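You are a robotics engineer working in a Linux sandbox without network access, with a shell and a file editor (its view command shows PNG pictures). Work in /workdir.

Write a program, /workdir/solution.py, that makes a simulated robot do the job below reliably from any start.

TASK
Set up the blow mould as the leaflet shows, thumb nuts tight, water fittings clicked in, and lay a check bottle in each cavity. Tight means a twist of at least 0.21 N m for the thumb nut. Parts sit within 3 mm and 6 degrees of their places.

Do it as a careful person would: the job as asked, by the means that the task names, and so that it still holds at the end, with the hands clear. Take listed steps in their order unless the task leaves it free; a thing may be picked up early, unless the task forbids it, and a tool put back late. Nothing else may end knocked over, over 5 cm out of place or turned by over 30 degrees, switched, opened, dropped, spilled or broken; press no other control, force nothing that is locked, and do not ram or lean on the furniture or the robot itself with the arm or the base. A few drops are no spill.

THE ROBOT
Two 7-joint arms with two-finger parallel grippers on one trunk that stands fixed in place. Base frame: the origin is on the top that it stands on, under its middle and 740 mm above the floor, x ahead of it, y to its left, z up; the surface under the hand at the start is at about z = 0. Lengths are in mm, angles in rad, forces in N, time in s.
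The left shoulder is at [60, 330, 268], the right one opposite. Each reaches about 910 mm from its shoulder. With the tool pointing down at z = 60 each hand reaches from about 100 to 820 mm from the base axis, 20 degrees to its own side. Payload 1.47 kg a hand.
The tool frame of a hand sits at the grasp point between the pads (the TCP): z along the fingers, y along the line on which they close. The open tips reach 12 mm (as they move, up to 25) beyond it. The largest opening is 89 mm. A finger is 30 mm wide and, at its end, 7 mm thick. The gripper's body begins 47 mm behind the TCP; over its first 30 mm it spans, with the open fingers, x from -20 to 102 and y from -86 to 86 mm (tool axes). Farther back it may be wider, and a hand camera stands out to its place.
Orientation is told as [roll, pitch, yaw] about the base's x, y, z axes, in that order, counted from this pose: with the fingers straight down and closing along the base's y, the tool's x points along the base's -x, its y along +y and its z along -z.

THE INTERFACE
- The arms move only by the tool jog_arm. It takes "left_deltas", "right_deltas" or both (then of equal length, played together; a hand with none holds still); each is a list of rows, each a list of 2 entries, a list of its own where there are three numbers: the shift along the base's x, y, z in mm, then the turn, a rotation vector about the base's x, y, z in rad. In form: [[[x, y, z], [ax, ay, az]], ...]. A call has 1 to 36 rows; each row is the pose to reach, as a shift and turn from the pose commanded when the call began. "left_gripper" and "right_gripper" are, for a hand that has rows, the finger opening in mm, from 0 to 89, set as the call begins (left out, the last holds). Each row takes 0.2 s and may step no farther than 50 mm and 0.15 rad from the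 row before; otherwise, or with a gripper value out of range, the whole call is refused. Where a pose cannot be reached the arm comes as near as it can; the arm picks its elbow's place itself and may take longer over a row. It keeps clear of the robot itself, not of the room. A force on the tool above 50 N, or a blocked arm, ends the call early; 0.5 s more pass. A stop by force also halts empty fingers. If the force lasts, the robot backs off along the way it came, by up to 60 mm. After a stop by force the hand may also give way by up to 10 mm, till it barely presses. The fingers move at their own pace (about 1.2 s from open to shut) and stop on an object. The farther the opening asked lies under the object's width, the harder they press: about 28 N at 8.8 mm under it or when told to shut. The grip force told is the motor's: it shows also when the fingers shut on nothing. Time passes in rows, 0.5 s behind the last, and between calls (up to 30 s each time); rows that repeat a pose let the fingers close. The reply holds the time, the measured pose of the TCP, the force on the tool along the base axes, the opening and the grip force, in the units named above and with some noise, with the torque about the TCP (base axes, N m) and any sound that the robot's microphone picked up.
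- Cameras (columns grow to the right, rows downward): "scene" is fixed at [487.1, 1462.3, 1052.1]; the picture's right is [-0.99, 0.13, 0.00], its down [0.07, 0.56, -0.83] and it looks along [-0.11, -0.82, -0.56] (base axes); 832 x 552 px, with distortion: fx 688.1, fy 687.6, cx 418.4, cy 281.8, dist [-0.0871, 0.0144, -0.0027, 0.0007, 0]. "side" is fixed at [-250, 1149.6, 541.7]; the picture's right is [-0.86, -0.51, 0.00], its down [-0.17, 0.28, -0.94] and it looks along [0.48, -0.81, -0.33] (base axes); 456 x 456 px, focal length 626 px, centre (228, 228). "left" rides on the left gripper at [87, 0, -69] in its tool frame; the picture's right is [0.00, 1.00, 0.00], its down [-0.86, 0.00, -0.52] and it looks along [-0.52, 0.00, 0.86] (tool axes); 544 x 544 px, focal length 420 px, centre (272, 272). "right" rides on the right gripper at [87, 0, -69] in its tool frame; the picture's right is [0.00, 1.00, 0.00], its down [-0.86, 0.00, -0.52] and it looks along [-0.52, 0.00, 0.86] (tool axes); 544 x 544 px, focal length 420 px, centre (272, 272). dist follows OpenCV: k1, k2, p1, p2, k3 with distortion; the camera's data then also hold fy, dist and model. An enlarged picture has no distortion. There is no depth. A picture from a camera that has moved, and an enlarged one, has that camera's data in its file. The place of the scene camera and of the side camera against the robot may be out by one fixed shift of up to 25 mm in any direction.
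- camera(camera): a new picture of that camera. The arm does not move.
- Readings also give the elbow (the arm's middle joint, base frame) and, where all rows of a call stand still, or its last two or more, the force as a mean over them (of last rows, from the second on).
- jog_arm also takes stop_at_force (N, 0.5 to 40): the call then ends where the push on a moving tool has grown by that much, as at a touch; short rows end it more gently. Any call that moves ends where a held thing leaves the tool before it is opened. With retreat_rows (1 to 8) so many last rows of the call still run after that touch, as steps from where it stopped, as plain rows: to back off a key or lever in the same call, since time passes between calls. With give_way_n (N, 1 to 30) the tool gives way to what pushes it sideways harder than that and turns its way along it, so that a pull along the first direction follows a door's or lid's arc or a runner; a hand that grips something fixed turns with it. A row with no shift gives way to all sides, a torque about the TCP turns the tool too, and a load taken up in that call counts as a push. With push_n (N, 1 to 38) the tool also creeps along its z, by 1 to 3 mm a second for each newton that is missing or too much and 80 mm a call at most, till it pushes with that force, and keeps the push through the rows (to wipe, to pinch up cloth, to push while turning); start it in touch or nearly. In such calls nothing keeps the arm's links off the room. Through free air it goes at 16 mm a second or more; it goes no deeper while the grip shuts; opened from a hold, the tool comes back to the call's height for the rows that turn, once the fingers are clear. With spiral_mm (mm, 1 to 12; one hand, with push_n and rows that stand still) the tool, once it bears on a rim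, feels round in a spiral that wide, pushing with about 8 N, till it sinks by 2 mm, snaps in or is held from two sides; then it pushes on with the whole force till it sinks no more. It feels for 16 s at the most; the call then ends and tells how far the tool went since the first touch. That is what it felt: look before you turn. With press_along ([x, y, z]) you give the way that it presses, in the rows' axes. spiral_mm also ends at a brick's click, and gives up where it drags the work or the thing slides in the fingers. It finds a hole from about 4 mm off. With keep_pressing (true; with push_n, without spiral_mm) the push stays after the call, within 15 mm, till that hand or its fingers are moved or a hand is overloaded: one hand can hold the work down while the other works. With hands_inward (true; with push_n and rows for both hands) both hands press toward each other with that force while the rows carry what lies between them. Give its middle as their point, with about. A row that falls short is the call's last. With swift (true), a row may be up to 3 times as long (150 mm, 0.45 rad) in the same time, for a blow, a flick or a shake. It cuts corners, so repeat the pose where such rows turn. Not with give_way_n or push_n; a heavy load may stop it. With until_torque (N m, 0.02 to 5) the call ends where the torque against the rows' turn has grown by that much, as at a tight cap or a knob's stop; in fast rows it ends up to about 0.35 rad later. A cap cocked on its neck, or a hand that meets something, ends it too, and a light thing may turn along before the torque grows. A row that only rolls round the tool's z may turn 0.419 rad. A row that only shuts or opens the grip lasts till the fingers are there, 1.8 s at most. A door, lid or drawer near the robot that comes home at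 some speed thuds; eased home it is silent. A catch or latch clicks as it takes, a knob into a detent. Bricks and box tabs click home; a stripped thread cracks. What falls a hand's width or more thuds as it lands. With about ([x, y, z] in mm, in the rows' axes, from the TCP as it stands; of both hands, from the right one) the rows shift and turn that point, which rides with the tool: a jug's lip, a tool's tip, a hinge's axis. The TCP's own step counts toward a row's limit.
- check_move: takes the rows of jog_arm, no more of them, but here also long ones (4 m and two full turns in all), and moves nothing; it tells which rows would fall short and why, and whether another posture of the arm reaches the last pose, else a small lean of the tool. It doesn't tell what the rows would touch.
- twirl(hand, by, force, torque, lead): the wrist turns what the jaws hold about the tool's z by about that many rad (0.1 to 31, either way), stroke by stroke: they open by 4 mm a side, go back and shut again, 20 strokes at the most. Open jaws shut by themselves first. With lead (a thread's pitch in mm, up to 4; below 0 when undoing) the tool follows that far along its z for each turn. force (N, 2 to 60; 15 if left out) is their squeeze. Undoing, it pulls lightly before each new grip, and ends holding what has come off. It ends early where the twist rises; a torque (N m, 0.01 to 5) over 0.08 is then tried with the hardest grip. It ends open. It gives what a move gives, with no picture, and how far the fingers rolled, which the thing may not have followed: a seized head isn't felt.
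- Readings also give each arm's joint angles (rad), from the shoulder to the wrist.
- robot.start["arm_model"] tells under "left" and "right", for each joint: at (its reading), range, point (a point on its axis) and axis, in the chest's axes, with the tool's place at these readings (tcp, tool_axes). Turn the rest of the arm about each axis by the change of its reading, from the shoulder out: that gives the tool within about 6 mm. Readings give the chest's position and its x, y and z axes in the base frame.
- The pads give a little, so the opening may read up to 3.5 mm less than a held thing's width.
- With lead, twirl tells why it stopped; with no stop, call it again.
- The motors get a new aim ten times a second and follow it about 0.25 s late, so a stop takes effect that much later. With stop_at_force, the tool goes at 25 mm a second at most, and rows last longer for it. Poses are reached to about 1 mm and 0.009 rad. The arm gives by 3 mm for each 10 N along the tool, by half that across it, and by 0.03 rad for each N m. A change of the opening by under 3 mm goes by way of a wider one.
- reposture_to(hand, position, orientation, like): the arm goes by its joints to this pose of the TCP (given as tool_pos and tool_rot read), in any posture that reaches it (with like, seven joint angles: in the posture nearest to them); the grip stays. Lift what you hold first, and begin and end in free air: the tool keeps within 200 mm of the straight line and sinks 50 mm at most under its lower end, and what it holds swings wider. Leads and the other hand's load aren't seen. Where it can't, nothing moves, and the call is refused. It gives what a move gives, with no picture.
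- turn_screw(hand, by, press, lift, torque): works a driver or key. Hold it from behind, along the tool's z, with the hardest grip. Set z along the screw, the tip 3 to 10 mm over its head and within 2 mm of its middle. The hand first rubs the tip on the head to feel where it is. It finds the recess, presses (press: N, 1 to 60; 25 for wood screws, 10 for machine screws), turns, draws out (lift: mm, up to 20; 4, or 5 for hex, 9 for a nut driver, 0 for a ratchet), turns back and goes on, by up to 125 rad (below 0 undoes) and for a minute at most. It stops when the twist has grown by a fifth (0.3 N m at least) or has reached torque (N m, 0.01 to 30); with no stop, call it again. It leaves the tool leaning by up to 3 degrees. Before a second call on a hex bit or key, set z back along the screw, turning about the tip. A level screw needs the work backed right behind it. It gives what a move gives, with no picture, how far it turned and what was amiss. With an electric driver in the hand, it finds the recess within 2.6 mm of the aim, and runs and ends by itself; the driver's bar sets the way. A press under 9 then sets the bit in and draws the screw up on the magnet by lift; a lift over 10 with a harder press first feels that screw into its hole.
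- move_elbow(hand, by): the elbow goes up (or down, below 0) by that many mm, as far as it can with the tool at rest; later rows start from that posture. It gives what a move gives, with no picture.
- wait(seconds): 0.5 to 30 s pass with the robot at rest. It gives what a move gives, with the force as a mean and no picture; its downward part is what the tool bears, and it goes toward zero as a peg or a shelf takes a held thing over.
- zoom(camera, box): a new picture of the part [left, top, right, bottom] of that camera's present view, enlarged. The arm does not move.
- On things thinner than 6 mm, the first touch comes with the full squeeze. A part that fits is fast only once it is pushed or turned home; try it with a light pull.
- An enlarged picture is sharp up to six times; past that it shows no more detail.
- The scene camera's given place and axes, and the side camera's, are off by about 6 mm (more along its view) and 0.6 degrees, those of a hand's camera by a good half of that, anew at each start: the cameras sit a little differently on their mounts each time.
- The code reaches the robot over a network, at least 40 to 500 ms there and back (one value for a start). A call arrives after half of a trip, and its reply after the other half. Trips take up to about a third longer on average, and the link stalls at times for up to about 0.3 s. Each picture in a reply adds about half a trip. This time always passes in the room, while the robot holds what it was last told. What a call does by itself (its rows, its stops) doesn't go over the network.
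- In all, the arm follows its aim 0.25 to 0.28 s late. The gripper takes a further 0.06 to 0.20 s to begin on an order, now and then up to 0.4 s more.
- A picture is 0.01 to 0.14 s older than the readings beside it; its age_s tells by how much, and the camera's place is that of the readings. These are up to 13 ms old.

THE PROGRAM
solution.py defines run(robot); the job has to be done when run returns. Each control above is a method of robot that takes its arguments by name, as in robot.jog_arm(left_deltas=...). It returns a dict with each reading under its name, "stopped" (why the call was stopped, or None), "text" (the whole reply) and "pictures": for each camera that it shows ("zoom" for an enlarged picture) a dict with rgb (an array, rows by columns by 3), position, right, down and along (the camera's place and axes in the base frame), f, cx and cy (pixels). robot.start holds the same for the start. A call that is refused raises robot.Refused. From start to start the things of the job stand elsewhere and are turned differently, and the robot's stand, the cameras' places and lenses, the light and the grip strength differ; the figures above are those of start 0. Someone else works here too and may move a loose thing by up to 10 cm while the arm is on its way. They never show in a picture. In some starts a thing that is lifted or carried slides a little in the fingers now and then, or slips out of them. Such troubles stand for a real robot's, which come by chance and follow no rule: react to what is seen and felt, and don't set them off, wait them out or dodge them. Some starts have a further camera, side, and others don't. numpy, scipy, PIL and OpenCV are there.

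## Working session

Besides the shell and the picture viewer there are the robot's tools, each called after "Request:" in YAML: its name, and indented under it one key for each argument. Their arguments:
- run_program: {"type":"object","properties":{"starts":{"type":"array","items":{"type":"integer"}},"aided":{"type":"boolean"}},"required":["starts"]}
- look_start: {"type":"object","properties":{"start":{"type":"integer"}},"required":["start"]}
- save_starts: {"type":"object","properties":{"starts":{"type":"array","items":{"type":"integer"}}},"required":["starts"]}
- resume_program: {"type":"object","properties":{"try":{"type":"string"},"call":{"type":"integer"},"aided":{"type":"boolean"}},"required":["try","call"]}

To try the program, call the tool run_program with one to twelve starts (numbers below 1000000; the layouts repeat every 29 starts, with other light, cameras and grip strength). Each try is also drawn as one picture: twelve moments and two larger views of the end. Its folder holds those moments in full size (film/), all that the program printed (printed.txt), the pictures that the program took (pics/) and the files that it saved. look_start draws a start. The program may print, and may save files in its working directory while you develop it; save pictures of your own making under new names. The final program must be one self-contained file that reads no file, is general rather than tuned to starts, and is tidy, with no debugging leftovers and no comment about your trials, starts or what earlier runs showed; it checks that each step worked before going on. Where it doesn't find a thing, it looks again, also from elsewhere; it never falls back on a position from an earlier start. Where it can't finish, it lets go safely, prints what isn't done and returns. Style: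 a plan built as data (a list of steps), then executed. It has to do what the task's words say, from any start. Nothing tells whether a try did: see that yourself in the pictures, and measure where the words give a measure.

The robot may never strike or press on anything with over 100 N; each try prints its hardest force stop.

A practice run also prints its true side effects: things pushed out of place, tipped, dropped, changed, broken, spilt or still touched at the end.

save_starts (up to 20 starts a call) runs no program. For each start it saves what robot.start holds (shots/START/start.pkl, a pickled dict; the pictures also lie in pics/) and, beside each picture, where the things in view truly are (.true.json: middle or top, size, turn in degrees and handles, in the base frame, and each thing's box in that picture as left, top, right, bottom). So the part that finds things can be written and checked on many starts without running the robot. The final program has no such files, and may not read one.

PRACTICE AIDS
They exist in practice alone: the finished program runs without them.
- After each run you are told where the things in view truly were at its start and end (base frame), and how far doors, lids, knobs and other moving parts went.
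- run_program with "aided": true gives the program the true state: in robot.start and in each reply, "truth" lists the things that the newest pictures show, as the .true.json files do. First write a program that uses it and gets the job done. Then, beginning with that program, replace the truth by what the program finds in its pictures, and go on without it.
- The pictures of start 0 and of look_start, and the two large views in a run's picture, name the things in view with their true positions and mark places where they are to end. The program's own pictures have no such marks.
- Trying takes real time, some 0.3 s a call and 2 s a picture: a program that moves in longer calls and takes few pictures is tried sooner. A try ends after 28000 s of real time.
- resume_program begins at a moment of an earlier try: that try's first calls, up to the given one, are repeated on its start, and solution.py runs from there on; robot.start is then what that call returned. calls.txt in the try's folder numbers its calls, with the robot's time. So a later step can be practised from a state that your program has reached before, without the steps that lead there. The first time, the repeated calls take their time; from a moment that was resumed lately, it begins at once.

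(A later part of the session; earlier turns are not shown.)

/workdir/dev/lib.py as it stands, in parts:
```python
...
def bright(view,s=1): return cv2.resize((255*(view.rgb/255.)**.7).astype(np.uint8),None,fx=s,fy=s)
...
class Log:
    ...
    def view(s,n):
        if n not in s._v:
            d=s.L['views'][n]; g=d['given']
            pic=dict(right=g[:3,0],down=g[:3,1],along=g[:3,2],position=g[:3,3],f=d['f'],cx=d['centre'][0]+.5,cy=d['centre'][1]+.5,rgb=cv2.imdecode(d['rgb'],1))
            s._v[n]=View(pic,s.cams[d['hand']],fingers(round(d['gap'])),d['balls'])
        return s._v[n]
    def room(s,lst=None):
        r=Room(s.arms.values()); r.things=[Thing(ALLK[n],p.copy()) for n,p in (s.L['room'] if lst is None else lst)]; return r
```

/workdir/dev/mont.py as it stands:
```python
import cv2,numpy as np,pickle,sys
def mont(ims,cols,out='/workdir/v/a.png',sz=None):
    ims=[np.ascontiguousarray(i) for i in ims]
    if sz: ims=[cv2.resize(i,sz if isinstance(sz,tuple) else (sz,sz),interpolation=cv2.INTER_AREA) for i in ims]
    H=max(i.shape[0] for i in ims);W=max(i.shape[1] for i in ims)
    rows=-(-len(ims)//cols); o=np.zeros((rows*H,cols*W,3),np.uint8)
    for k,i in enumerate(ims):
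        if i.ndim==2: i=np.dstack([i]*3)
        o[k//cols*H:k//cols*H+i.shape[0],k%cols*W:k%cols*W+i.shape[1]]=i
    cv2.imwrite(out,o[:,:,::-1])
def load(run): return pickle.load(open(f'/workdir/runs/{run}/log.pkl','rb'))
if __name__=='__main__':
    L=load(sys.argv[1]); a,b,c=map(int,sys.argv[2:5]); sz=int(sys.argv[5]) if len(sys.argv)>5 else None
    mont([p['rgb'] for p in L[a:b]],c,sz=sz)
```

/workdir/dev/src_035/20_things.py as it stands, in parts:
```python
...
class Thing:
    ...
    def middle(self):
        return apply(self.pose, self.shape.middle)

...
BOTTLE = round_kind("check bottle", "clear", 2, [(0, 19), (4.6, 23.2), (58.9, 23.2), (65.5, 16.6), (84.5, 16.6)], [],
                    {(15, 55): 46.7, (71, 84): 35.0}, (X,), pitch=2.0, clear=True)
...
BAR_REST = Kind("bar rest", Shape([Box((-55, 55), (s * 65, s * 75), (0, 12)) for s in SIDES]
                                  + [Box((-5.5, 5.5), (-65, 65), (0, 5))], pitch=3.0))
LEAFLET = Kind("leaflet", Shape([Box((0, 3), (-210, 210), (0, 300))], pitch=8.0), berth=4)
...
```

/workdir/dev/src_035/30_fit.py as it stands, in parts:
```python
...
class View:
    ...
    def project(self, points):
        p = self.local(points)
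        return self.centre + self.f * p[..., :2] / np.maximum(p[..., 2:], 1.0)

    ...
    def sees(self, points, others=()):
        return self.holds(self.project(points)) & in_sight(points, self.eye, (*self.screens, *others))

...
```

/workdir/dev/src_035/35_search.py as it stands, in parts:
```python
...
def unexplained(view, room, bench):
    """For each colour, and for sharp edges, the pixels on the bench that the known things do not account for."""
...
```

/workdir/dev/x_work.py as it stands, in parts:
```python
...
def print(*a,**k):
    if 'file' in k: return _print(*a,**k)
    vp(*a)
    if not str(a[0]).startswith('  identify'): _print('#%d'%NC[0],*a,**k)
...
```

Request:
run_program:
  starts: [2,6,8,10]
  aided: true

```text
start 2: the program ran to its end; ended at 9669 s after 4221 calls; force stops 0; side effects: none; picture: runs/035_start2/film.png
truly, at the start (base frame, mm): base insert middle [322.0, 279.0, 19.0], turned 147.0 degrees; base insert middle [252.0, 139.0, 19.0], turned -29.0 degrees; body insert middle [406.0, 86.0, 19.0], turned -86.0 degrees; body insert middle [503.0, 69.0, 19.0], turned 45.0 degrees; neck insert middle [110.0, 147.0, 19.0], turned 44.0 degrees; neck insert middle [558.0, 252.0, 19.0], turned -63.0 degrees; clamp bar middle [456.0, -116.0, 16.0], turned -90.0 degrees; guide pin middle [498.0, -488.0, 28.0], turned -114.0 degrees; guide bush middle [345.0, -596.0, 18.0], turned -119.0 degrees; check bottle middle [383.0, -421.0, 42.0], turned -90.0 degrees; clamp bar middle [520.0, -116.0, 16.0], turned -90.0 degrees; guide pin middle [524.0, -364.0, 28.0], turned -123.0 degrees; guide bush middle [465.0, -357.0, 18.0], turned 110.0 degrees; check bottle middle [383.0, -501.0, 42.0], turned -90.0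 degrees; thumb nut middle [198.0, -587.0, 7.0], turned -15.0 degrees; blue water fitting middle [399.0, -649.0, 18.0], turned 13.0 degrees
truly, at the end (base frame, mm): base insert middle [271.0, -217.0, 51.0], turned -90.0 degrees; base insert middle [256.0, -82.0, 43.0], turned -90.0 degrees; body insert middle [300.0, -82.0, 43.0], turned 90.0 degrees; body insert middle [505.0, 70.0, 19.0], turned 45.0 degrees; neck insert middle [350.0, -82.0, 43.0], turned -90.0 degrees; neck insert middle [350.0, -218.0, 43.0], turned -90.0 degrees; clamp bar middle [237.0, -149.0, 44.0], turned -90.0 degrees; guide pin middle [333.0, -22.0, 55.0], turned 7.0 degrees; guide bush middle [333.0, -278.0, 45.0], turned 3.0 degrees; check bottle middle [309.0, -82.0, 62.0], turned -90.0 degrees; clamp bar middle [373.0, -150.0, 44.0], turned -90.0 degrees; guide pin middle [31.0, -24.0, 9.0], turned 150.0 degrees; guide bush middle [277.0, -22.0, 45.0], turned -132.0 degrees; check bottle middle [298.0, -133.0, 64.0], turned -89.0 degrees; thumb nut middle [237.0, -150.0, 55.0], turned -18.0 degrees; blue water fitting middle [225.0, -22.0, 47.0], turned 119.0 degrees
e pin was not gripped squarely.
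#1926 guide pin on the red side: the guide pin was not gripped squarely.
#2135 guide pin on the red side: the guide pin was not gripped squarely.
#2316 guide pin on the red side: the guide pin is not where it was.
#2491 guide pin on the red side: the guide pin was not gripped squarely.
#2685 guide pin on the red side: the guide pin was not gripped squarely.
#2876 guide pin on the red side: the hand does not get at the guide pin.
#3069 guide pin on the red side: the guide pin was not gripped squarely.
#3246 guide pin on the red side: the guide pin is not where it was.
#3431 guide pin on the red side: the guide pin was not gripped squarely.
#3604 FAILED guide pin on the red side gave up on the guide pin on the red side
#3618 DROP check bottle [307. -85. 111.] in mould [  2.  65. 111.]
#3618 check bottle on the blue side: dropped.
#3666 DROP check bottle [ 295. -105.  102.] in mould [-10.  45. 102.]
#3666 check bottle on the red side: dropped.
#4055 FAILED check bottle on the red side no check bottle is to be found
#4080 Not done: base insert on the red side.
#4080 Not done: body insert on the red side.
#4080 Not done: guide pin on the red side.
#4080 Not done: check bottle on the red side.
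                                                                                                                                                                                                                                                                                                                                                                                                                                                                                                                                                                                                                                                                                                                                                                                                                                                                                                                                                                                                                                                                                                                                                                                                                                                
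fitted 14 calls 4080 views 1236 real 10472 cpu 2690 mem 531

start 6: the program ran to its end; ended at 3738 s after 1583 calls; force stops 0; side effects: mould bottle0 on the floor; picture: runs/035_start6/film.png
truly, at the start (base frame, mm): base insert middle [154.0, 21.0, 19.0], turned -120.0 degrees; base insert middle [449.0, 178.0, 19.0], turned -86.0 degrees; body insert middle [206.0, 221.0, 19.0], turned -120.0 degrees; body insert middle [619.0, 277.0, 19.0], turned 23.0 degrees; neck insert middle [323.0, 244.0, 19.0], turned -45.0 degrees; neck insert middle [58.0, 215.0, 19.0], turned 46.0 degrees; clamp bar middle [453.0, 10.0, 16.0], turned -90.0 degrees; guide pin middle [417.0, -199.0, 28.0], turned 103.0 degrees; guide bush middle [96.0, -190.0, 18.0], turned -34.0 degrees; check bottle middle [383.0, -321.0, 42.0], turned -90.0 degrees; clamp bar middle [517.0, 10.0, 16.0], turned -90.0 degrees; guide pin middle [527.0, -122.0, 28.0], turned 80.0 degrees; guide bush middle [404.0, -491.0, 18.0], turned 78.0 degrees; check bottle middle [383.0, -401.0, 42.0], turned -90.0 degrees; thumb nut middle [301.0, -382.0, 25.0], turned -166.0 degrees; blue water fitting middle [519.0, -266.0, 18.0], turned 126.0 degrees
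truly, at the end (base frame, mm): base insert middle [256.0, 18.0, 43.0], turned -90.0 degrees; base insert middle [256.0, -118.0, 43.0], turned -90.0 degrees; body insert middle [301.0, 18.0, 43.0], turned 90.0 degrees; body insert middle [300.0, -118.0, 43.0], turned -90.0 degrees; neck insert middle [350.0, 18.0, 43.0], turned -90.0 degrees; neck insert middle [350.0, -118.0, 43.0], turned -90.0 degrees; clamp bar middle [373.0, -50.0, 44.0], turned -90.0 degrees; guide pin middle [333.0, 78.0, 55.0], turned -80.0 degrees; guide bush middle [277.0, 78.0, 45.0], turned -154.0 degrees; check bottle middle [761.0, 2476.0, -717.0], turned 36.0 degrees; clamp bar middle [237.0, -51.0, 44.0], turned -90.0 degrees; guide pin middle [277.0, -178.0, 55.0], turned -124.0 degrees; guide bush middle [333.0, -178.0, 45.0], turned -165.0 degrees; check bottle middle [310.0, 18.0, 62.0], turned -90.0 degrees; thumb nut middle [237.0, -50.0, 55.0], turned -118.0 degrees; blue water fitting middle [225.0, 78.0, 47.0], turned 125.0 degrees
insert [184.  84. 112.] in mould [-122.  134.  112.]
#338 body insert on the blue side: dropped.
#394 DROP body insert [ 295. -124.  104.] in mould [-10. -74. 104.]
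#394 body insert on the red side: dropped.
#462 DROP clamp bar [167.  52.  97.] in mould [-138.  102.   97.]
#462 clamp bar on the near stud: dropped.
#503 DROP thumb nut [338. 134. 121.] in mould [ 33. 185. 121.]
#503 thumb nut on the far stud: dropped.
#622 DROP thumb nut [ 324. -242.  104.] in mould [  19. -192.  104.]
#622 thumb nut on the near stud: dropped.
#720 DROP red water fitting [ 204. -192.  107.] in mould [-101. -142.  107.]
#720 red water fitting on the red side: dropped.
#834 DROP guide bush [ 316. -181.  103.] in mould [  11. -130.  103.]
#834 guide bush on the red side: dropped.
#861  SHOVE guide bush [ 362. -240.   10.] ('left', 'c1.1', array([ 328., -240.,   34.]), array([120.,   0.,   0.]), 'tilt 0') 2s
#920 DROP guide pin [ 358. -242.  137.] in mould [  53. -192.  137.]
#920 guide pin on the blue side: dropped.
#1223 DROP check bottle [303. 137.  85.] in mould [ -2. 187.  85.]
#1223 check bottle on the blue side: dropped.
#1538 FAILED check bottle on the red side no check bottle is to be found
#1568 Not done: check bottle on the red side.
                                                                                                                                                                                                                                                                                                                                                                                                                                                                                                                                                                                                                                                                                                                                                                                                                                                                                                                                                                                                                                                                                                                                                                                                                                                
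fitted 17 calls 1568 views 451 real 3975 cpu 788 mem 385

start 8: the program ran to its end; ended at 2926 s after 1267 calls; force stops 0; side effects: none; picture: runs/035_start8/film.png
truly, at the start (base frame, mm): base insert middle [297.0, 228.0, 19.0], turned 90.0 degrees; base insert middle [52.0, -92.0, 19.0], turned -128.0 degrees; body insert middle [130.0, 62.0, 19.0], turned -130.0 degrees; body insert middle [265.0, 119.0, 19.0], turned 90.0 degrees; neck insert middle [491.0, 37.0, 19.0], turned 113.0 degrees; neck insert middle [399.0, 9.0, 19.0], turned 151.0 degrees; clamp bar middle [448.0, -201.0, 16.0], turned -90.0 degrees; guide pin middle [293.0, -716.0, 28.0], turned -154.0 degrees; guide bush middle [392.0, -660.0, 18.0], turned -158.0 degrees; check bottle middle [309.0, -510.0, 42.0], turned -88.0 degrees; clamp bar middle [512.0, -200.0, 16.0], turned -90.0 degrees; guide pin middle [399.0, -430.0, 28.0], turned 28.0 degrees; guide bush middle [465.0, -418.0, 18.0], turned -134.0 degrees; check bottle middle [312.0, -590.0, 42.0], turned -88.0 degrees; thumb nut middle [175.0, -295.0, 7.0], turned -36.0 degrees; blue water fitting middle [193.0, -357.0, 18.0], turned -170.0 degrees
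truly, at the end (base frame, mm): base insert middle [256.0, -318.0, 43.0], turned -89.0 degrees; base insert middle [256.0, -182.0, 43.0], turned -90.0 degrees; body insert middle [301.0, -182.0, 43.0], turned -90.0 degrees; body insert middle [301.0, -318.0, 43.0], turned -90.0 degrees; neck insert middle [350.0, -318.0, 43.0], turned -90.0 degrees; neck insert middle [350.0, -182.0, 43.0], turned -90.0 degrees; clamp bar middle [374.0, -250.0, 44.0], turned -90.0 degrees; guide pin middle [277.0, -378.0, 55.0], turned 20.0 degrees; guide bush middle [333.0, -378.0, 45.0], turned -174.0 degrees; check bottle middle [543.0, -219.0, 23.0], turned -4.0 degrees; clamp bar middle [238.0, -249.0, 44.0], turned -90.0 degrees; guide pin middle [333.0, -122.0, 55.0], turned -76.0 degrees; guide bush middle [277.0, -122.0, 45.0], turned -175.0 degrees; check bottle middle [310.0, -182.0, 62.0], turned -90.0 degrees; thumb nut middle [237.0, -250.0, 55.0], turned -140.0 degrees; blue water fitting middle [225.0, -122.0, 48.0], turned -170.0 degrees
#320 DROP clamp bar [357. -52. 132.] in mould [ 52. 197. 132.]
#320 clamp bar on the near stud: dropped.
#365 DROP thumb nut [ 475. -233.   92.] in mould [170.  17.  92.]
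#365 thumb nut on the far stud: dropped.
#490 DROP thumb nut [ 234. -225.   94.] in mould [-71.  24.  94.]
#490 thumb nut on the near stud: dropped.
#571 thumb nut on the near stud: the thumb nut slipped out of the fingers.
#628 DROP blue water fitting [ 412. -163.  103.] in mould [107.  87. 103.]
#628 blue water fitting on the blue side: dropped.
#727 DROP red water fitting [203. -78. 134.] in mould [-102.  171.  134.]
#727 red water fitting on the red side: dropped.
#785 DROP guide bush [ 197. -102.  104.] in mould [-108.  147.  104.]
#785 guide bush on the blue side: dropped.
#867 DROP guide pin [ 273. -369.  136.] in mould [ -32. -120.  136.]
#867 guide pin on the blue side: dropped.
#932 DROP check bottle [ 440. -240.  111.] in mould [135.  10. 111.]
#932 check bottle on the blue side: dropped.
#1226 FAILED check bottle on the red side no check bottle is to be found
#1257 Not done: check bottle on the red side.
                                                                                                                                                                                                                                                                                                                                                                                                                                                                                                                                                                                                                                                                                                                                                                                                                                                                                                                                                                                                                                                                                                                                                                                                                                                
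fitted 17 calls 1257 views 322 real 3025 cpu 468 mem 503

start 10: the program ran to its end; ended at 3464 s after 1227 calls; force stops 0; side effects: none; picture: runs/035_start10/film.png
truly, at the start (base frame, mm): base insert middle [516.0, 437.0, 19.0], turned -179.0 degrees; base insert middle [263.0, 451.0, 19.0], turned 51.0 degrees; body insert middle [209.0, 314.0, 19.0], turned -166.0 degrees; body insert middle [104.0, 106.0, 19.0], turned -97.0 degrees; neck insert middle [434.0, 371.0, 19.0], turned 121.0 degrees; neck insert middle [420.0, 267.0, 19.0], turned -7.0 degrees; clamp bar middle [456.0, 117.0, 16.0], turned -89.0 degrees; guide pin middle [313.0, -423.0, 28.0], turned 58.0 degrees; guide bush middle [151.0, -250.0, 18.0], turned -162.0 degrees; check bottle middle [383.0, -221.0, 42.0], turned -90.0 degrees; clamp bar middle [520.0, 118.0, 16.0], turned -89.0 degrees; guide pin middle [171.0, 34.0, 28.0], turned -12.0 degrees; guide bush middle [418.0, -132.0, 18.0], turned 40.0 degrees; check bottle middle [383.0, -301.0, 42.0], turned -90.0 degrees; thumb nut middle [321.0, -356.0, 25.0], turned 92.0 degrees; blue water fitting middle [197.0, -400.0, 18.0], turned -77.0 degrees
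truly, at the end (base frame, mm): base insert middle [256.0, -18.0, 43.0], turned -90.0 degrees; base insert middle [256.0, 118.0, 43.0], turned -90.0 degrees; body insert middle [301.0, -18.0, 43.0], turned 90.0 degrees; body insert middle [301.0, 118.0, 43.0], turned -90.0 degrees; neck insert middle [350.0, 118.0, 43.0], turned -90.0 degrees; neck insert middle [350.0, -18.0, 43.0], turned -90.0 degrees; clamp bar middle [237.0, 50.0, 44.0], turned 90.0 degrees; guide pin middle [277.0, -78.0, 55.0], turned -11.0 degrees; guide bush middle [333.0, -78.0, 45.0], turned 132.0 degrees; check bottle middle [309.0, 118.0, 62.0], turned -90.0 degrees; clamp bar middle [373.0, 50.0, 44.0], turned -90.0 degrees; guide pin middle [333.0, 178.0, 55.0], turned 177.0 degrees; guide bush middle [277.0, 178.0, 45.0], turned 40.0 degrees; check bottle middle [309.0, -18.0, 62.0], turned -90.0 degrees; thumb nut middle [237.0, 50.0, 55.0], turned -153.0 degrees; blue water fitting middle [225.0, 178.0, 47.0], turned 162.0 degrees
67 DROP clamp bar [167. -22.  92.] in mould [-138.  -72.   92.]
#367 clamp bar on the far stud: dropped.
#412 DROP clamp bar [358.  -0.  66.] in mould [ 53. -50.  66.]
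#412 clamp bar on the near stud: dropped.
#456 DROP thumb nut [351.  58.  94.] in mould [46.  8. 94.]
#456 thumb nut on the far stud: dropped.
#526 DROP thumb nut [213.  50.  90.] in mould [-92.  -0.  90.]
#526 thumb nut on the near stud: dropped.
#611  SHOVE red water fitting [187.  10.   9.] ('left', 'c4.0', array([187., -28.,  33.]), array([ 0., 40.,  0.]), 'tilt 0') 7s
#635  SHOVE red water fitting [189.  45.   9.] ('right', 'c4.4', array([189.,  83.,  33.]), array([ -0., -20.,   0.]), 'tilt 0') 3s
#672 DROP red water fitting [224. -92.  73.] in mould [ -81. -142.   73.]
#672 red water fitting on the red side: dropped.
#759 DROP guide bush [244. 123.  92.] in mould [-61.  73.  92.]
#759 guide bush on the red side: dropped.
#815 DROP guide pin [ 393. -118.  142.] in mould [  88. -168.  142.]
#815 guide pin on the blue side: dropped.
#978 DROP guide pin [ 262. -134.  113.] in mould [ -43. -184.  113.]
#978 guide pin on the red side: dropped.
#1132 DROP check bottle [302. -72. 102.] in mould [  -3. -122.  102.]
#1132 check bottle on the blue side: dropped.
                                                                                                                                                                                                                                                                                                                                                                                                                                                                                                                                                                                                                                                                                                                                                                                                                                                                                                                                                                                                                                                                                                                                                                                                                                                
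fitted 18 calls 1227 views 318 real 3469 cpu 642 mem 374
```

```bash
cd /workdir
cut -c1-150 runs/035_start2/printed.txt | head -40; for s in 6 8 10; do echo == $s; grep -v "dropped\.\|^ *$" runs/035_start$s/printed.txt | grep -v DROP | cut -c1-150; done; ls -la runs/035_start*/log.pkl
```

```text
#129 DROP base insert [ 212. -272.  159.] in mould [ -93. -122.  159.]
#129 base insert on the blue side: dropped.
#190 DROP base insert [ 241. -215.  109.] in mould [-64. -65. 109.]
#190 base insert on the red side: dropped.
#207  SHOVE base insert [ 274. -228.   52.] ('left', 'c1.1', array([ 225., -228.,   83.]), array([100.,   0.,   0.]), 'tilt 0') 5s
#235  SHOVE base insert [ 354. -216.   51.] ('left', 'c1.1', array([ 316., -216.,   81.]), array([100.,   0.,   0.]), 'tilt 0') 6s
#266  SHOVE base insert [ 354. -216.   51.] ('left', 'c1.1', array([ 329., -260.,   81.]), array([50., 87.,  0.]), 'tilt 0') 6s
#297  SHOVE base insert [ 354. -216.   51.] ('left', 'c1.1', array([ 370., -220.,   81.]), array([-97.,  26.,   0.]), 'tilt 0') 8s
#328 FAILED base insert on the red side gave up on the base insert on the red side
#449 body insert on the red side: the body insert does not go in.
#510 body insert on the red side: the body insert does not go in.
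#573 body insert on the red side: the body insert does not go in.
#631 body insert on the red side: the body insert does not go in.
#690 body insert on the red side: the body insert does not go in.
#752 body insert on the red side: the body insert does not go in.
#809 body insert on the red side: the body insert does not go in.
#870 body insert on the red side: the body insert does not go in.
#924 body insert on the red side: the body insert does not go in.
#981 body insert on the red side: the body insert does not go in.
#991 FAILED body insert on the red side gave up on the body insert on the red side
#1004 DROP clamp bar [199. -41.  85.] in mould [-105.  109.   85.]
#1004 clamp bar on the far stud: dropped.
#1081 thumb nut on the far stud: the thumb nut is not where it was.
#1250 DROP guide bush [285. -19. 102.] in mould [-20. 131. 102.]
#1250 guide bush on the blue side: dropped.
#1305 DROP guide bush [ 91. -91. 118.] in mould [-214.   59.  118.]
#1305 guide bush on the red side: dropped.
#1351 DROP guide pin [213. -34. 122.] in mould [-92. 116. 122.]
#1351 guide pin on the blue side: dropped.
#1725 guide pin on the red side: the guide pin was not gripped squarely.
#1926 guide pin on the red side: the guide pin was not gripped squarely.
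#2135 guide pin on the red side: the guide pin was not gripped squarely.
#2316 guide pin on the red side: the guide pin is not where it was.
#2491 guide pin on the red side: the guide pin was not gripped squarely.
#2685 guide pin on the red side: the guide pin was not gripped squarely.
#2876 guide pin on the red side: the hand does not get at the guide pin.
#3069 guide pin on the red side: the guide pin was not gripped squarely.
#3246 guide pin on the red side: the guide pin is not where it was.
#3431 guide pin on the red side: the guide pin was not gripped squarely.
#3604 FAILED guide pin on the red side gave up on the guide pin on the red side
== 6
#861  SHOVE guide bush [ 362. -240.   10.] ('left', 'c1.1', array([ 328., -240.,   34.]), array([120.,   0.,   0.]), 'tilt 0') 2s
#1538 FAILED check bottle on the red side no check bottle is to be found
#1568 Not done: check bottle on the red side.
fitted 17 calls 1568 views 451 real 3975 cpu 788 mem 385
== 8
#571 thumb nut on the near stud: the thumb nut slipped out of the fingers.
#1226 FAILED check bottle on the red side no check bottle is to be found
#1257 Not done: check bottle on the red side.
fitted 17 calls 1257 views 322 real 3025 cpu 468 mem 503
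== 10
#611  SHOVE red water fitting [187.  10.   9.] ('left', 'c4.0', array([187., -28.,  33.]), array([ 0., 40.,  0.]), 'tilt 0') 7s
#635  SHOVE red water fitting [189.  45.   9.] ('right', 'c4.4', array([189.,  83.,  33.]), array([ -0., -20.,   0.]), 'tilt 0') 3s
fitted 18 calls 1227 views 318 real 3469 cpu 642 mem 374
-rw-r--r-- 1 agent agent 25616549 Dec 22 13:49 runs/035_start10/log.pkl
-rw-r--r-- 1 agent agent 89682180 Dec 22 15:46 runs/035_start2/log.pkl
-rw-r--r-- 1 agent agent 33575614 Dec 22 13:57 runs/035_start6/log.pkl
-rw-r--r-- 1 agent agent 24792244 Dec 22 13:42 runs/035_start8/log.pkl
```

```bash
cd /workdir; awk '/DROP check bottle/,0' runs/035_start8/verbose.txt | grep "identify\|FOLLOW\|FORGOT\|STEP\|feel" | cut -c1-160 | head -40; python3 - <<'E'
exec(open('/workdir/dev/lib.py').read())
g=Log('035_start8'); room=g.room(); P=np.array([543,-219,23.])
print([(t.kind.name,t.middle.round().tolist()) for t in room.things if t.kind in(LEAFLET,BAR_REST,BOTTLE)])
n0=[d['views'][0] for d in g.L['ident'] if 'check bottle' in d['kinds']][2]
ims=[]
for n in range(n0,len(g.L['views'])):
    if g.L['views'][n]['f']<430:
        v=g.view(n)
        if v.sees(P[None])[0] and len(ims)<8:
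            m=unexplained(v,room,g.L['bench']); im=bright(v); im2=im.copy(); im2[m['grey']]=(0,255,0); im2[m['sharp']]=(255,0,0); ims+=[im,im2]; print(n)
mont(ims,4,sz=480)
E
```

```text
  feel False excess 43.8
  identify#47 ['bottle'] [ 440. -240.   15.] -> None 3.0s
  identify#48 ['bottle'] [ 440. -240.   15.] -> None 2.5s
  identify#49 ['bottle'] [ 415. -246.   15.] -> None 1.8s
  identify#50 ['bottle'] [ 415. -246.   15.] -> None 2.2s
  identify#51 ['bottle'] [ 463. -359.   15.] -> None 2.0s
  identify#52 ['bottle'] [ 463. -359.   15.] -> None 2.1s
  identify#53 ['bottle'] [ 216. -520.   33.] -> None 1.8s
  identify#54 ['bottle'] [ 216. -520.   33.] -> None 3.2s
  identify#55 ['bottle'] [296. -95.  23.] -> None 1.8s
  identify#56 ['bottle'] [296. -95.  23.] -> None 2.7s
  identify#57 ['bottle'] [ 467. -358.   15.] -> None 2.1s
  identify#58 ['bottle'] [ 467. -358.   15.] -> None 3.9s
  identify#59 ['bottle'] [ 277. -404.   23.] -> None 2.0s
  identify#60 ['bottle'] [ 277. -404.   23.] -> None 2.7s
  identify#61 ['bottle'] [ 423. -237.   15.] -> check bottle [ 428.  -253.5   53.2] tilt 8 merit 0.43 5.3s
  identify#62 ['bottle'] [ 423. -237.   15.] -> None 3.6s
  identify#63 ['bottle'] [ 198. -310.   15.] -> None 1.6s
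  identify#64 ['bottle'] [ 198. -310.   15.] -> None 2.2s
  identify#65 ['bottle'] [ 417. -248.   15.] -> None 1.5s
  identify#66 ['bottle'] [ 417. -248.   15.] -> None 2.3s
  identify#67 ['bottle'] [ 423. -194.   15.] -> None 1.7s
  identify#68 ['bottle'] [ 423. -194.   15.] -> None 4.2s
  identify#69 ['bottle'] [ 417. -321.   15.] -> None 3.7s
  identify#70 ['bottle'] [ 417. -321.   15.] -> None 2.7s
  identify#71 ['bottle'] [ 470. -370.   15.] -> None 3.0s
  identify#72 ['bottle'] [ 470. -370.   15.] -> None 5.0s
  identify#73 ['bottle'] [ 233. -302.   64.] -> None 1.8s
  identify#74 ['bottle'] [ 233. -302.   64.] -> None 3.0s
  feel True excess 0.0
== STEP check bottle on the red side call 1106 real 2686
  identify#75 ['bottle'] [303. -95.  23.] -> None 2.1s
  identify#76 ['bottle'] [303. -95.  23.] -> None 4.0s
  identify#77 ['bottle'] [ 465. -359.   15.] -> None 2.5s
  identify#78 ['bottle'] [ 465. -359.   15.] -> None 2.3s
  identify#79 ['bottle'] [ 422. -237.   15.] -> None 2.9s
  identify#80 ['bottle'] [ 422. -237.   15.] -> None 3.2s
  identify#81 ['bottle'] [245. -94.  23.] -> None 2.5s
  identify#82 ['bottle'] [245. -94.  23.] -> None 5.4s
  identify#83 ['bottle'] [ 433. -375.   15.] -> None 2.8s
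[('leaflet', [642.0, -250.0, 129.0]), ('bar rest', [480.0, -200.0, 6.0]), ('check bottle', [310.0, -182.0, 62.0])]
76
81
94
95
```

View /workdir/v/a.png

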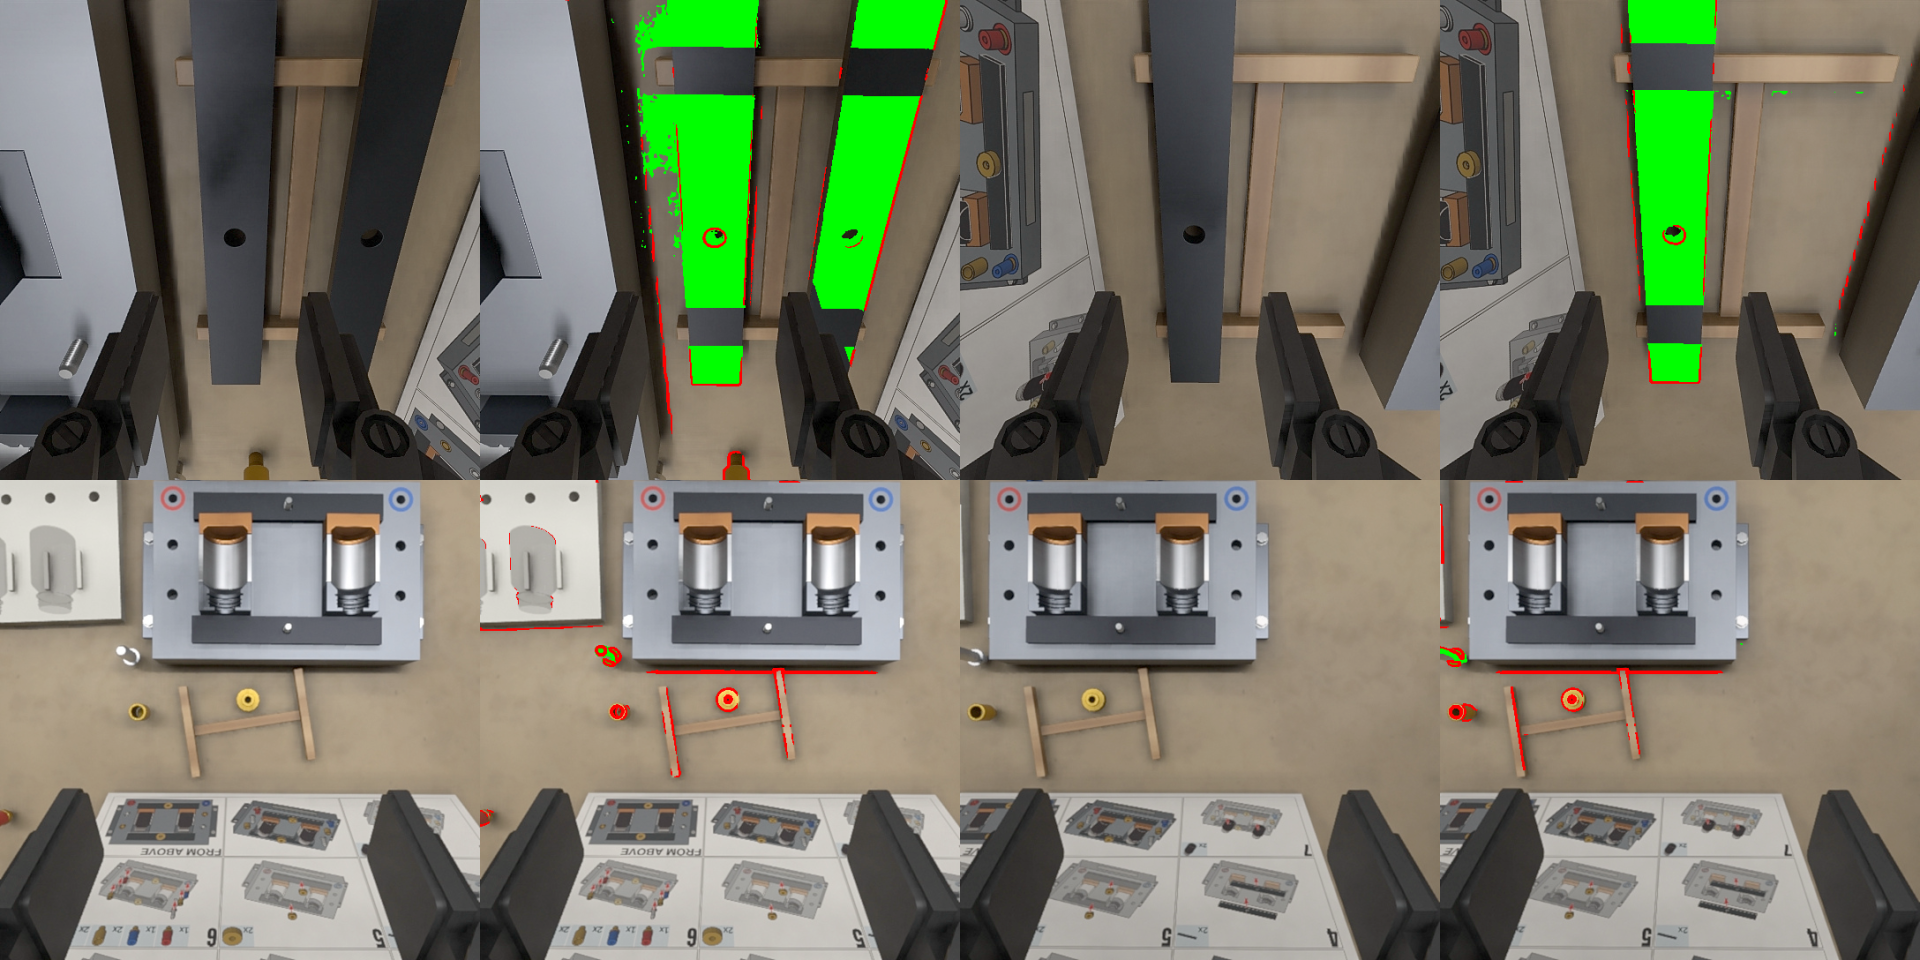

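```bash
cd /workdir; python3 - <<'E'
exec(open('/workdir/dev/lib.py').read())
ims=[]
for run,k,P in (('035_start8',47,(543,-219,23.)),('035_start2',None,(298,-133,64.))):
    g=Log(run); room=g.room(); P=np.array(P)
    if k is None:
        k=max(i for i,d in enumerate(g.L['ident']) if 'guide pin' in d['kinds'])+4
    n0=g.L['ident'][k]['views'][0]; c=0
    for n in range(n0,len(g.L['views'])):
        if g.L['views'][n]['f']<430 and c<4:
            v=g.view(n)
            if v.sees(P[None])[0]:
                m=unexplained(v,room,g.L['bench']); im=bright(v); im2=im.copy(); im2[m['grey']]=(0,255,0); im2[m['sharp']]=(255,0,0); print(n); c+=1
                u=(v.project(P)-120).clip(0,544-240).astype(int); ims+=[x[u[1]:u[1]+240,u[0]:u[0]+240] for x in (im,im2)]
mont(ims,4,sz=420)
E
```

```text
203
204
216
237
1103
1104
1105
1130
```

View /workdir/v/a.png

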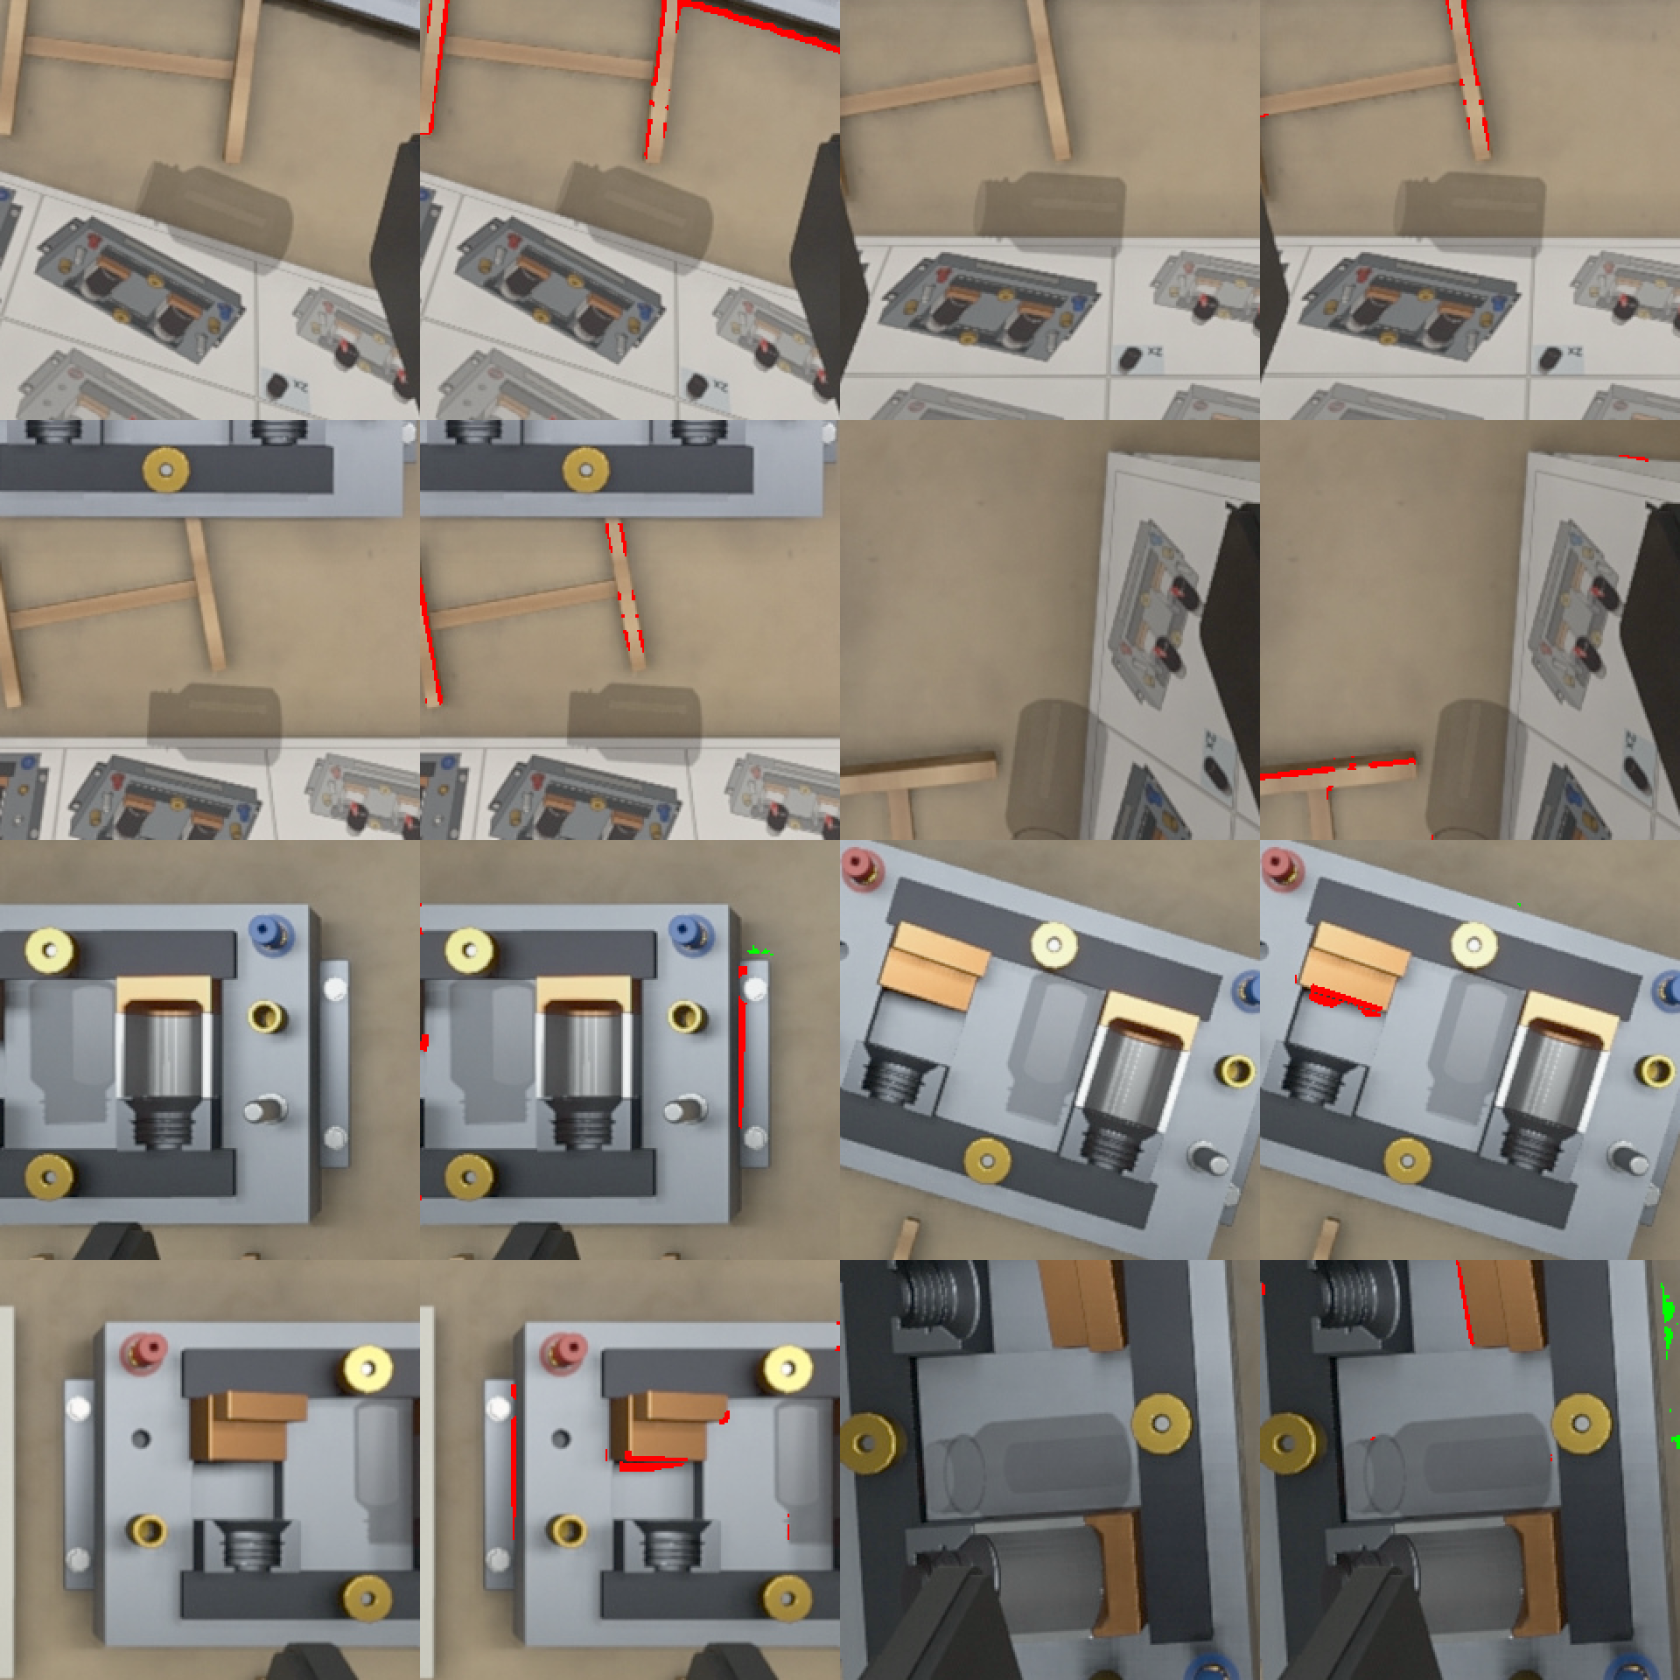

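```bash
cd /workdir; awk '/DROP base insert \[ 241/,/FAILED/' runs/035_start2/verbose.txt | grep "identify\|SHOVE\|move\|touch" | cut -c1-200; awk '/DROP check bottle \[ 295/,0' runs/035_start2/verbose.txt | grep "identify\|feel" | head -8| cut -c1-160; python3 - <<'E'
exec(open('/workdir/dev/lib.py').read())
g=Log('035_start2')
for i,d in enumerate(g.L['ident'][:40]):
    if d['kinds']==['base insert'] and d['got']: print(i,d['got'][1][:3,:].round(2).tolist())
E
```

```text
  identify#22 ['base'] [ 241. -215.   55.] -> base insert [ 273.8 -228.5   51.6] tilt 90 merit 0.82 3.8s
  identify#23 ['base'] [ 241. -215.   55.] -> base insert [ 273.8 -228.3   51.7] tilt 90 merit 0.80 4.8s
  identify#24 ['base'] [ 274. -228.   52.] -> base insert [ 273.8 -228.2   52. ] tilt 90 merit 0.82 5.3s
  identify#25 ['base'] [ 274. -228.   52.] -> base insert [ 273.9 -228.3   52.1] tilt 90 merit 0.78 7.9s
 SHOVE base insert [ 274. -228.   52.] ('left', 'c1.1', array([ 225., -228.,   83.]), array([100.,   0.,   0.]), 'tilt 0') 5s
   #213 jog_a l [99.7  0.1 -0.1] 25 {'stop_at_force': 9} -> [ 320.1 -228.7   83.1] E [-5.1 -0.4  0.2] F [-1.3  0.  -0.3] gap 0.0 stopped in row 25 (left hand): touch
  identify#26 ['base'] [ 369. -229.   52.] -> base insert [ 353.9 -215.4   50.5] tilt 90 merit 0.85 4.5s
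  identify#27 ['base'] [ 369. -229.   52.] -> base insert [ 353.8 -215.4   50.5] tilt 90 merit 0.82 5.6s
  identify#28 ['base'] [ 354. -215.   51.] -> base insert [ 354.1 -216.1   50.7] tilt 90 merit 0.85 6.4s
  identify#29 ['base'] [ 354. -215.   51.] -> base insert [ 354.2 -216.1   50.7] tilt 90 merit 0.82 8.4s
 SHOVE base insert [ 354. -216.   51.] ('left', 'c1.1', array([ 316., -216.,   81.]), array([100.,   0.,   0.]), 'tilt 0') 6s
   #244 jog_a l [100.   -0.2   0.4] 26 {'stop_at_force': 9} -> [ 320.4 -216.4   81.7] E [-95.1  -0.3   0.7] F [-2.2  1.9  0.6] gap 0.0 stopped in row 5 (left hand): touch
  identify#30 ['base'] [ 359. -216.   51.] -> base insert [ 353.8 -215.7   50.4] tilt 90 merit 0.80 7.6s
  identify#31 ['base'] [ 359. -216.   51.] -> base insert [ 353.8 -215.7   50.4] tilt 90 merit 0.80 7.7s
  identify#32 ['base'] [ 354. -216.   50.] -> base insert [ 354.2 -215.9   50.7] tilt 90 merit 0.84 5.0s
  identify#33 ['base'] [ 354. -216.   50.] -> base insert [ 354.3 -216.    50.6] tilt 90 merit 0.82 6.6s
 SHOVE base insert [ 354. -216.   51.] ('left', 'c1.1', array([ 329., -260.,   81.]), array([50., 87.,  0.]), 'tilt 0') 6s
   #275 jog_a l [49.7 86.5 -0.2] 25 {'stop_at_force': 9} -> [ 330.  -255.6   83.8] E [-48.9 -82.3   3. ] F [-1.  -2.1 -0.7] gap 0.0 stopped in row 5 (left hand): touch
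  identify#34 ['base'] [ 355. -212.   51.] -> base insert [ 353.8 -215.9   50.2] tilt 90 merit 0.79 6.0s
  identify#35 ['base'] [ 355. -212.   51.] -> base insert [ 354.  -215.8   50.4] tilt 90 merit 0.78 7.5s
  identify#36 ['base'] [ 354. -216.   50.] -> base insert [ 354.2 -216.2   50.6] tilt 90 merit 0.81 4.7s
  identify#37 ['base'] [ 354. -216.   50.] -> base insert [ 354.3 -216.2   50.6] tilt 90 merit 0.81 6.6s
 SHOVE base insert [ 354. -216.   51.] ('left', 'c1.1', array([ 370., -220.,   81.]), array([-97.,  26.,   0.]), 'tilt 0') 8s
  identify#38 ['base'] [ 258. -190.   51.] -> base insert [ 261.1 -215.7   50.4] tilt 90 merit 0.88 3.6s
  identify#39 ['base'] [ 258. -190.   51.] -> base insert [ 261.1 -215.6   50.2] tilt 90 merit 0.79 6.3s
  identify#40 ['base'] [ 261. -216.   50.] -> base insert [ 261.  -216.4   50.2] tilt 90 merit 0.80 6.0s
  identify#41 ['base'] [ 261. -216.   50.] -> base insert [ 261.1 -216.4   50.2] tilt 90 merit 0.74 8.9s
  feel False excess 41.7
  identify#445 ['bottle'] [ 295. -105.  102.] -> None 3.1s
  identify#446 ['bottle'] [ 295. -105.  102.] -> None 3.3s
  identify#447 ['bottle'] [ 58. -28.  15.] -> None 2.1s
  identify#448 ['bottle'] [ 58. -28.  15.] -> None 3.0s
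  identify#449 ['bottle'] [229.   8.  15.] -> None 2.5s
  identify#450 ['bottle'] [229.   8.  15.] -> None 2.5s
  identify#451 ['bottle'] [ 292. -218.   56.] -> None 1.7s
5 [[-0.54, 0.84, 0.0, 322.49], [-0.84, -0.54, 0.0, 278.82], [0.0, 0.0, 1.0, -0.04]]
6 [[0.49, -0.87, -0.0, 251.57], [0.87, 0.49, 0.0, 139.24], [0.0, -0.0, 1.0, -0.04]]
20 [[-0.0, 0.33, 0.94, 247.26], [-0.0, 0.94, -0.33, -264.03], [-1.0, -0.0, -0.0, 59.71]]
21 [[-0.0, 0.32, 0.95, 247.4], [-0.01, 0.95, -0.32, -263.93], [-1.0, -0.01, 0.0, 59.81]]
22 [[-0.22, 0.56, 0.8, 258.53], [-0.29, 0.75, -0.6, -217.19], [-0.93, -0.36, 0.0, 51.53]]
23 [[-0.22, 0.55, 0.8, 258.5], [-0.3, 0.75, -0.6, -216.94], [-0.93, -0.37, -0.0, 51.78]]
24 [[-0.22, 0.55, 0.8, 258.49], [-0.29, 0.75, -0.59, -216.89], [-0.93, -0.36, 0.0, 51.97]]
25 [[-0.21, 0.55, 0.81, 258.57], [-0.3, 0.75, -0.59, -217.0], [-0.93, -0.37, 0.01, 51.96]]
26 [[-0.01, 0.0, 1.0, 334.86], [-0.29, 0.96, -0.0, -215.32], [-0.96, -0.29, -0.01, 50.65]]
27 [[-0.01, 0.0, 1.0, 334.81], [-0.29, 0.96, -0.0, -215.36], [-0.96, -0.29, -0.01, 50.62]]
28 [[-0.0, 0.0, 1.0, 335.07], [-0.29, 0.96, -0.0, -216.09], [-0.96, -0.29, -0.0, 50.68]]
29 [[0.0, 0.0, 1.0, 335.24], [-0.29, 0.96, 0.0, -216.13], [-0.96, -0.29, 0.0, 50.66]]
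30 [[-0.01, -0.0, 1.0, 334.79], [-0.29, 0.96, -0.0, -215.7], [-0.96, -0.29, -0.01, 50.58]]
31 [[-0.0, -0.0, 1.0, 334.79], [-0.29, 0.96, -0.0, -215.64], [-0.96, -0.29, -0.0, 50.53]]
32 [[0.0, -0.0, 1.0, 335.23], [-0.29, 0.96, 0.0, -215.92], [-0.96, -0.29, 0.0, 50.65]]
33 [[0.01, -0.0, 1.0, 335.29], [-0.29, 0.96, 0.0, -215.99], [-0.96, -0.29, 0.01, 50.48]]
34 [[-0.01, 0.0, 1.0, 334.79], [-0.3, 0.96, -0.0, -215.8], [-0.96, -0.3, -0.01, 50.34]]
35 [[0.01, 0.0, 1.0, 335.03], [-0.3, 0.95, 0.0, -215.78], [-0.95, -0.3, 0.0, 50.28]]
36 [[0.0, 0.0, 1.0, 335.15], [-0.29, 0.96, -0.0, -216.15], [-0.96, -0.29, 0.0, 50.53]]
37 [[0.0, 0.0, 1.0, 335.28], [-0.29, 0.96, 0.0, -216.19], [-0.96, -0.29, 0.0, 50.52]]
38 [[0.0, 0.0, 1.0, 242.08], [-0.29, 0.96, -0.0, -215.7], [-0.96, -0.29, 0.0, 50.32]]
39 [[0.0, 0.0, 1.0, 242.06], [-0.29, 0.96, -0.0, -215.52], [-0.96, -0.29, 0.0, 50.07]]
```

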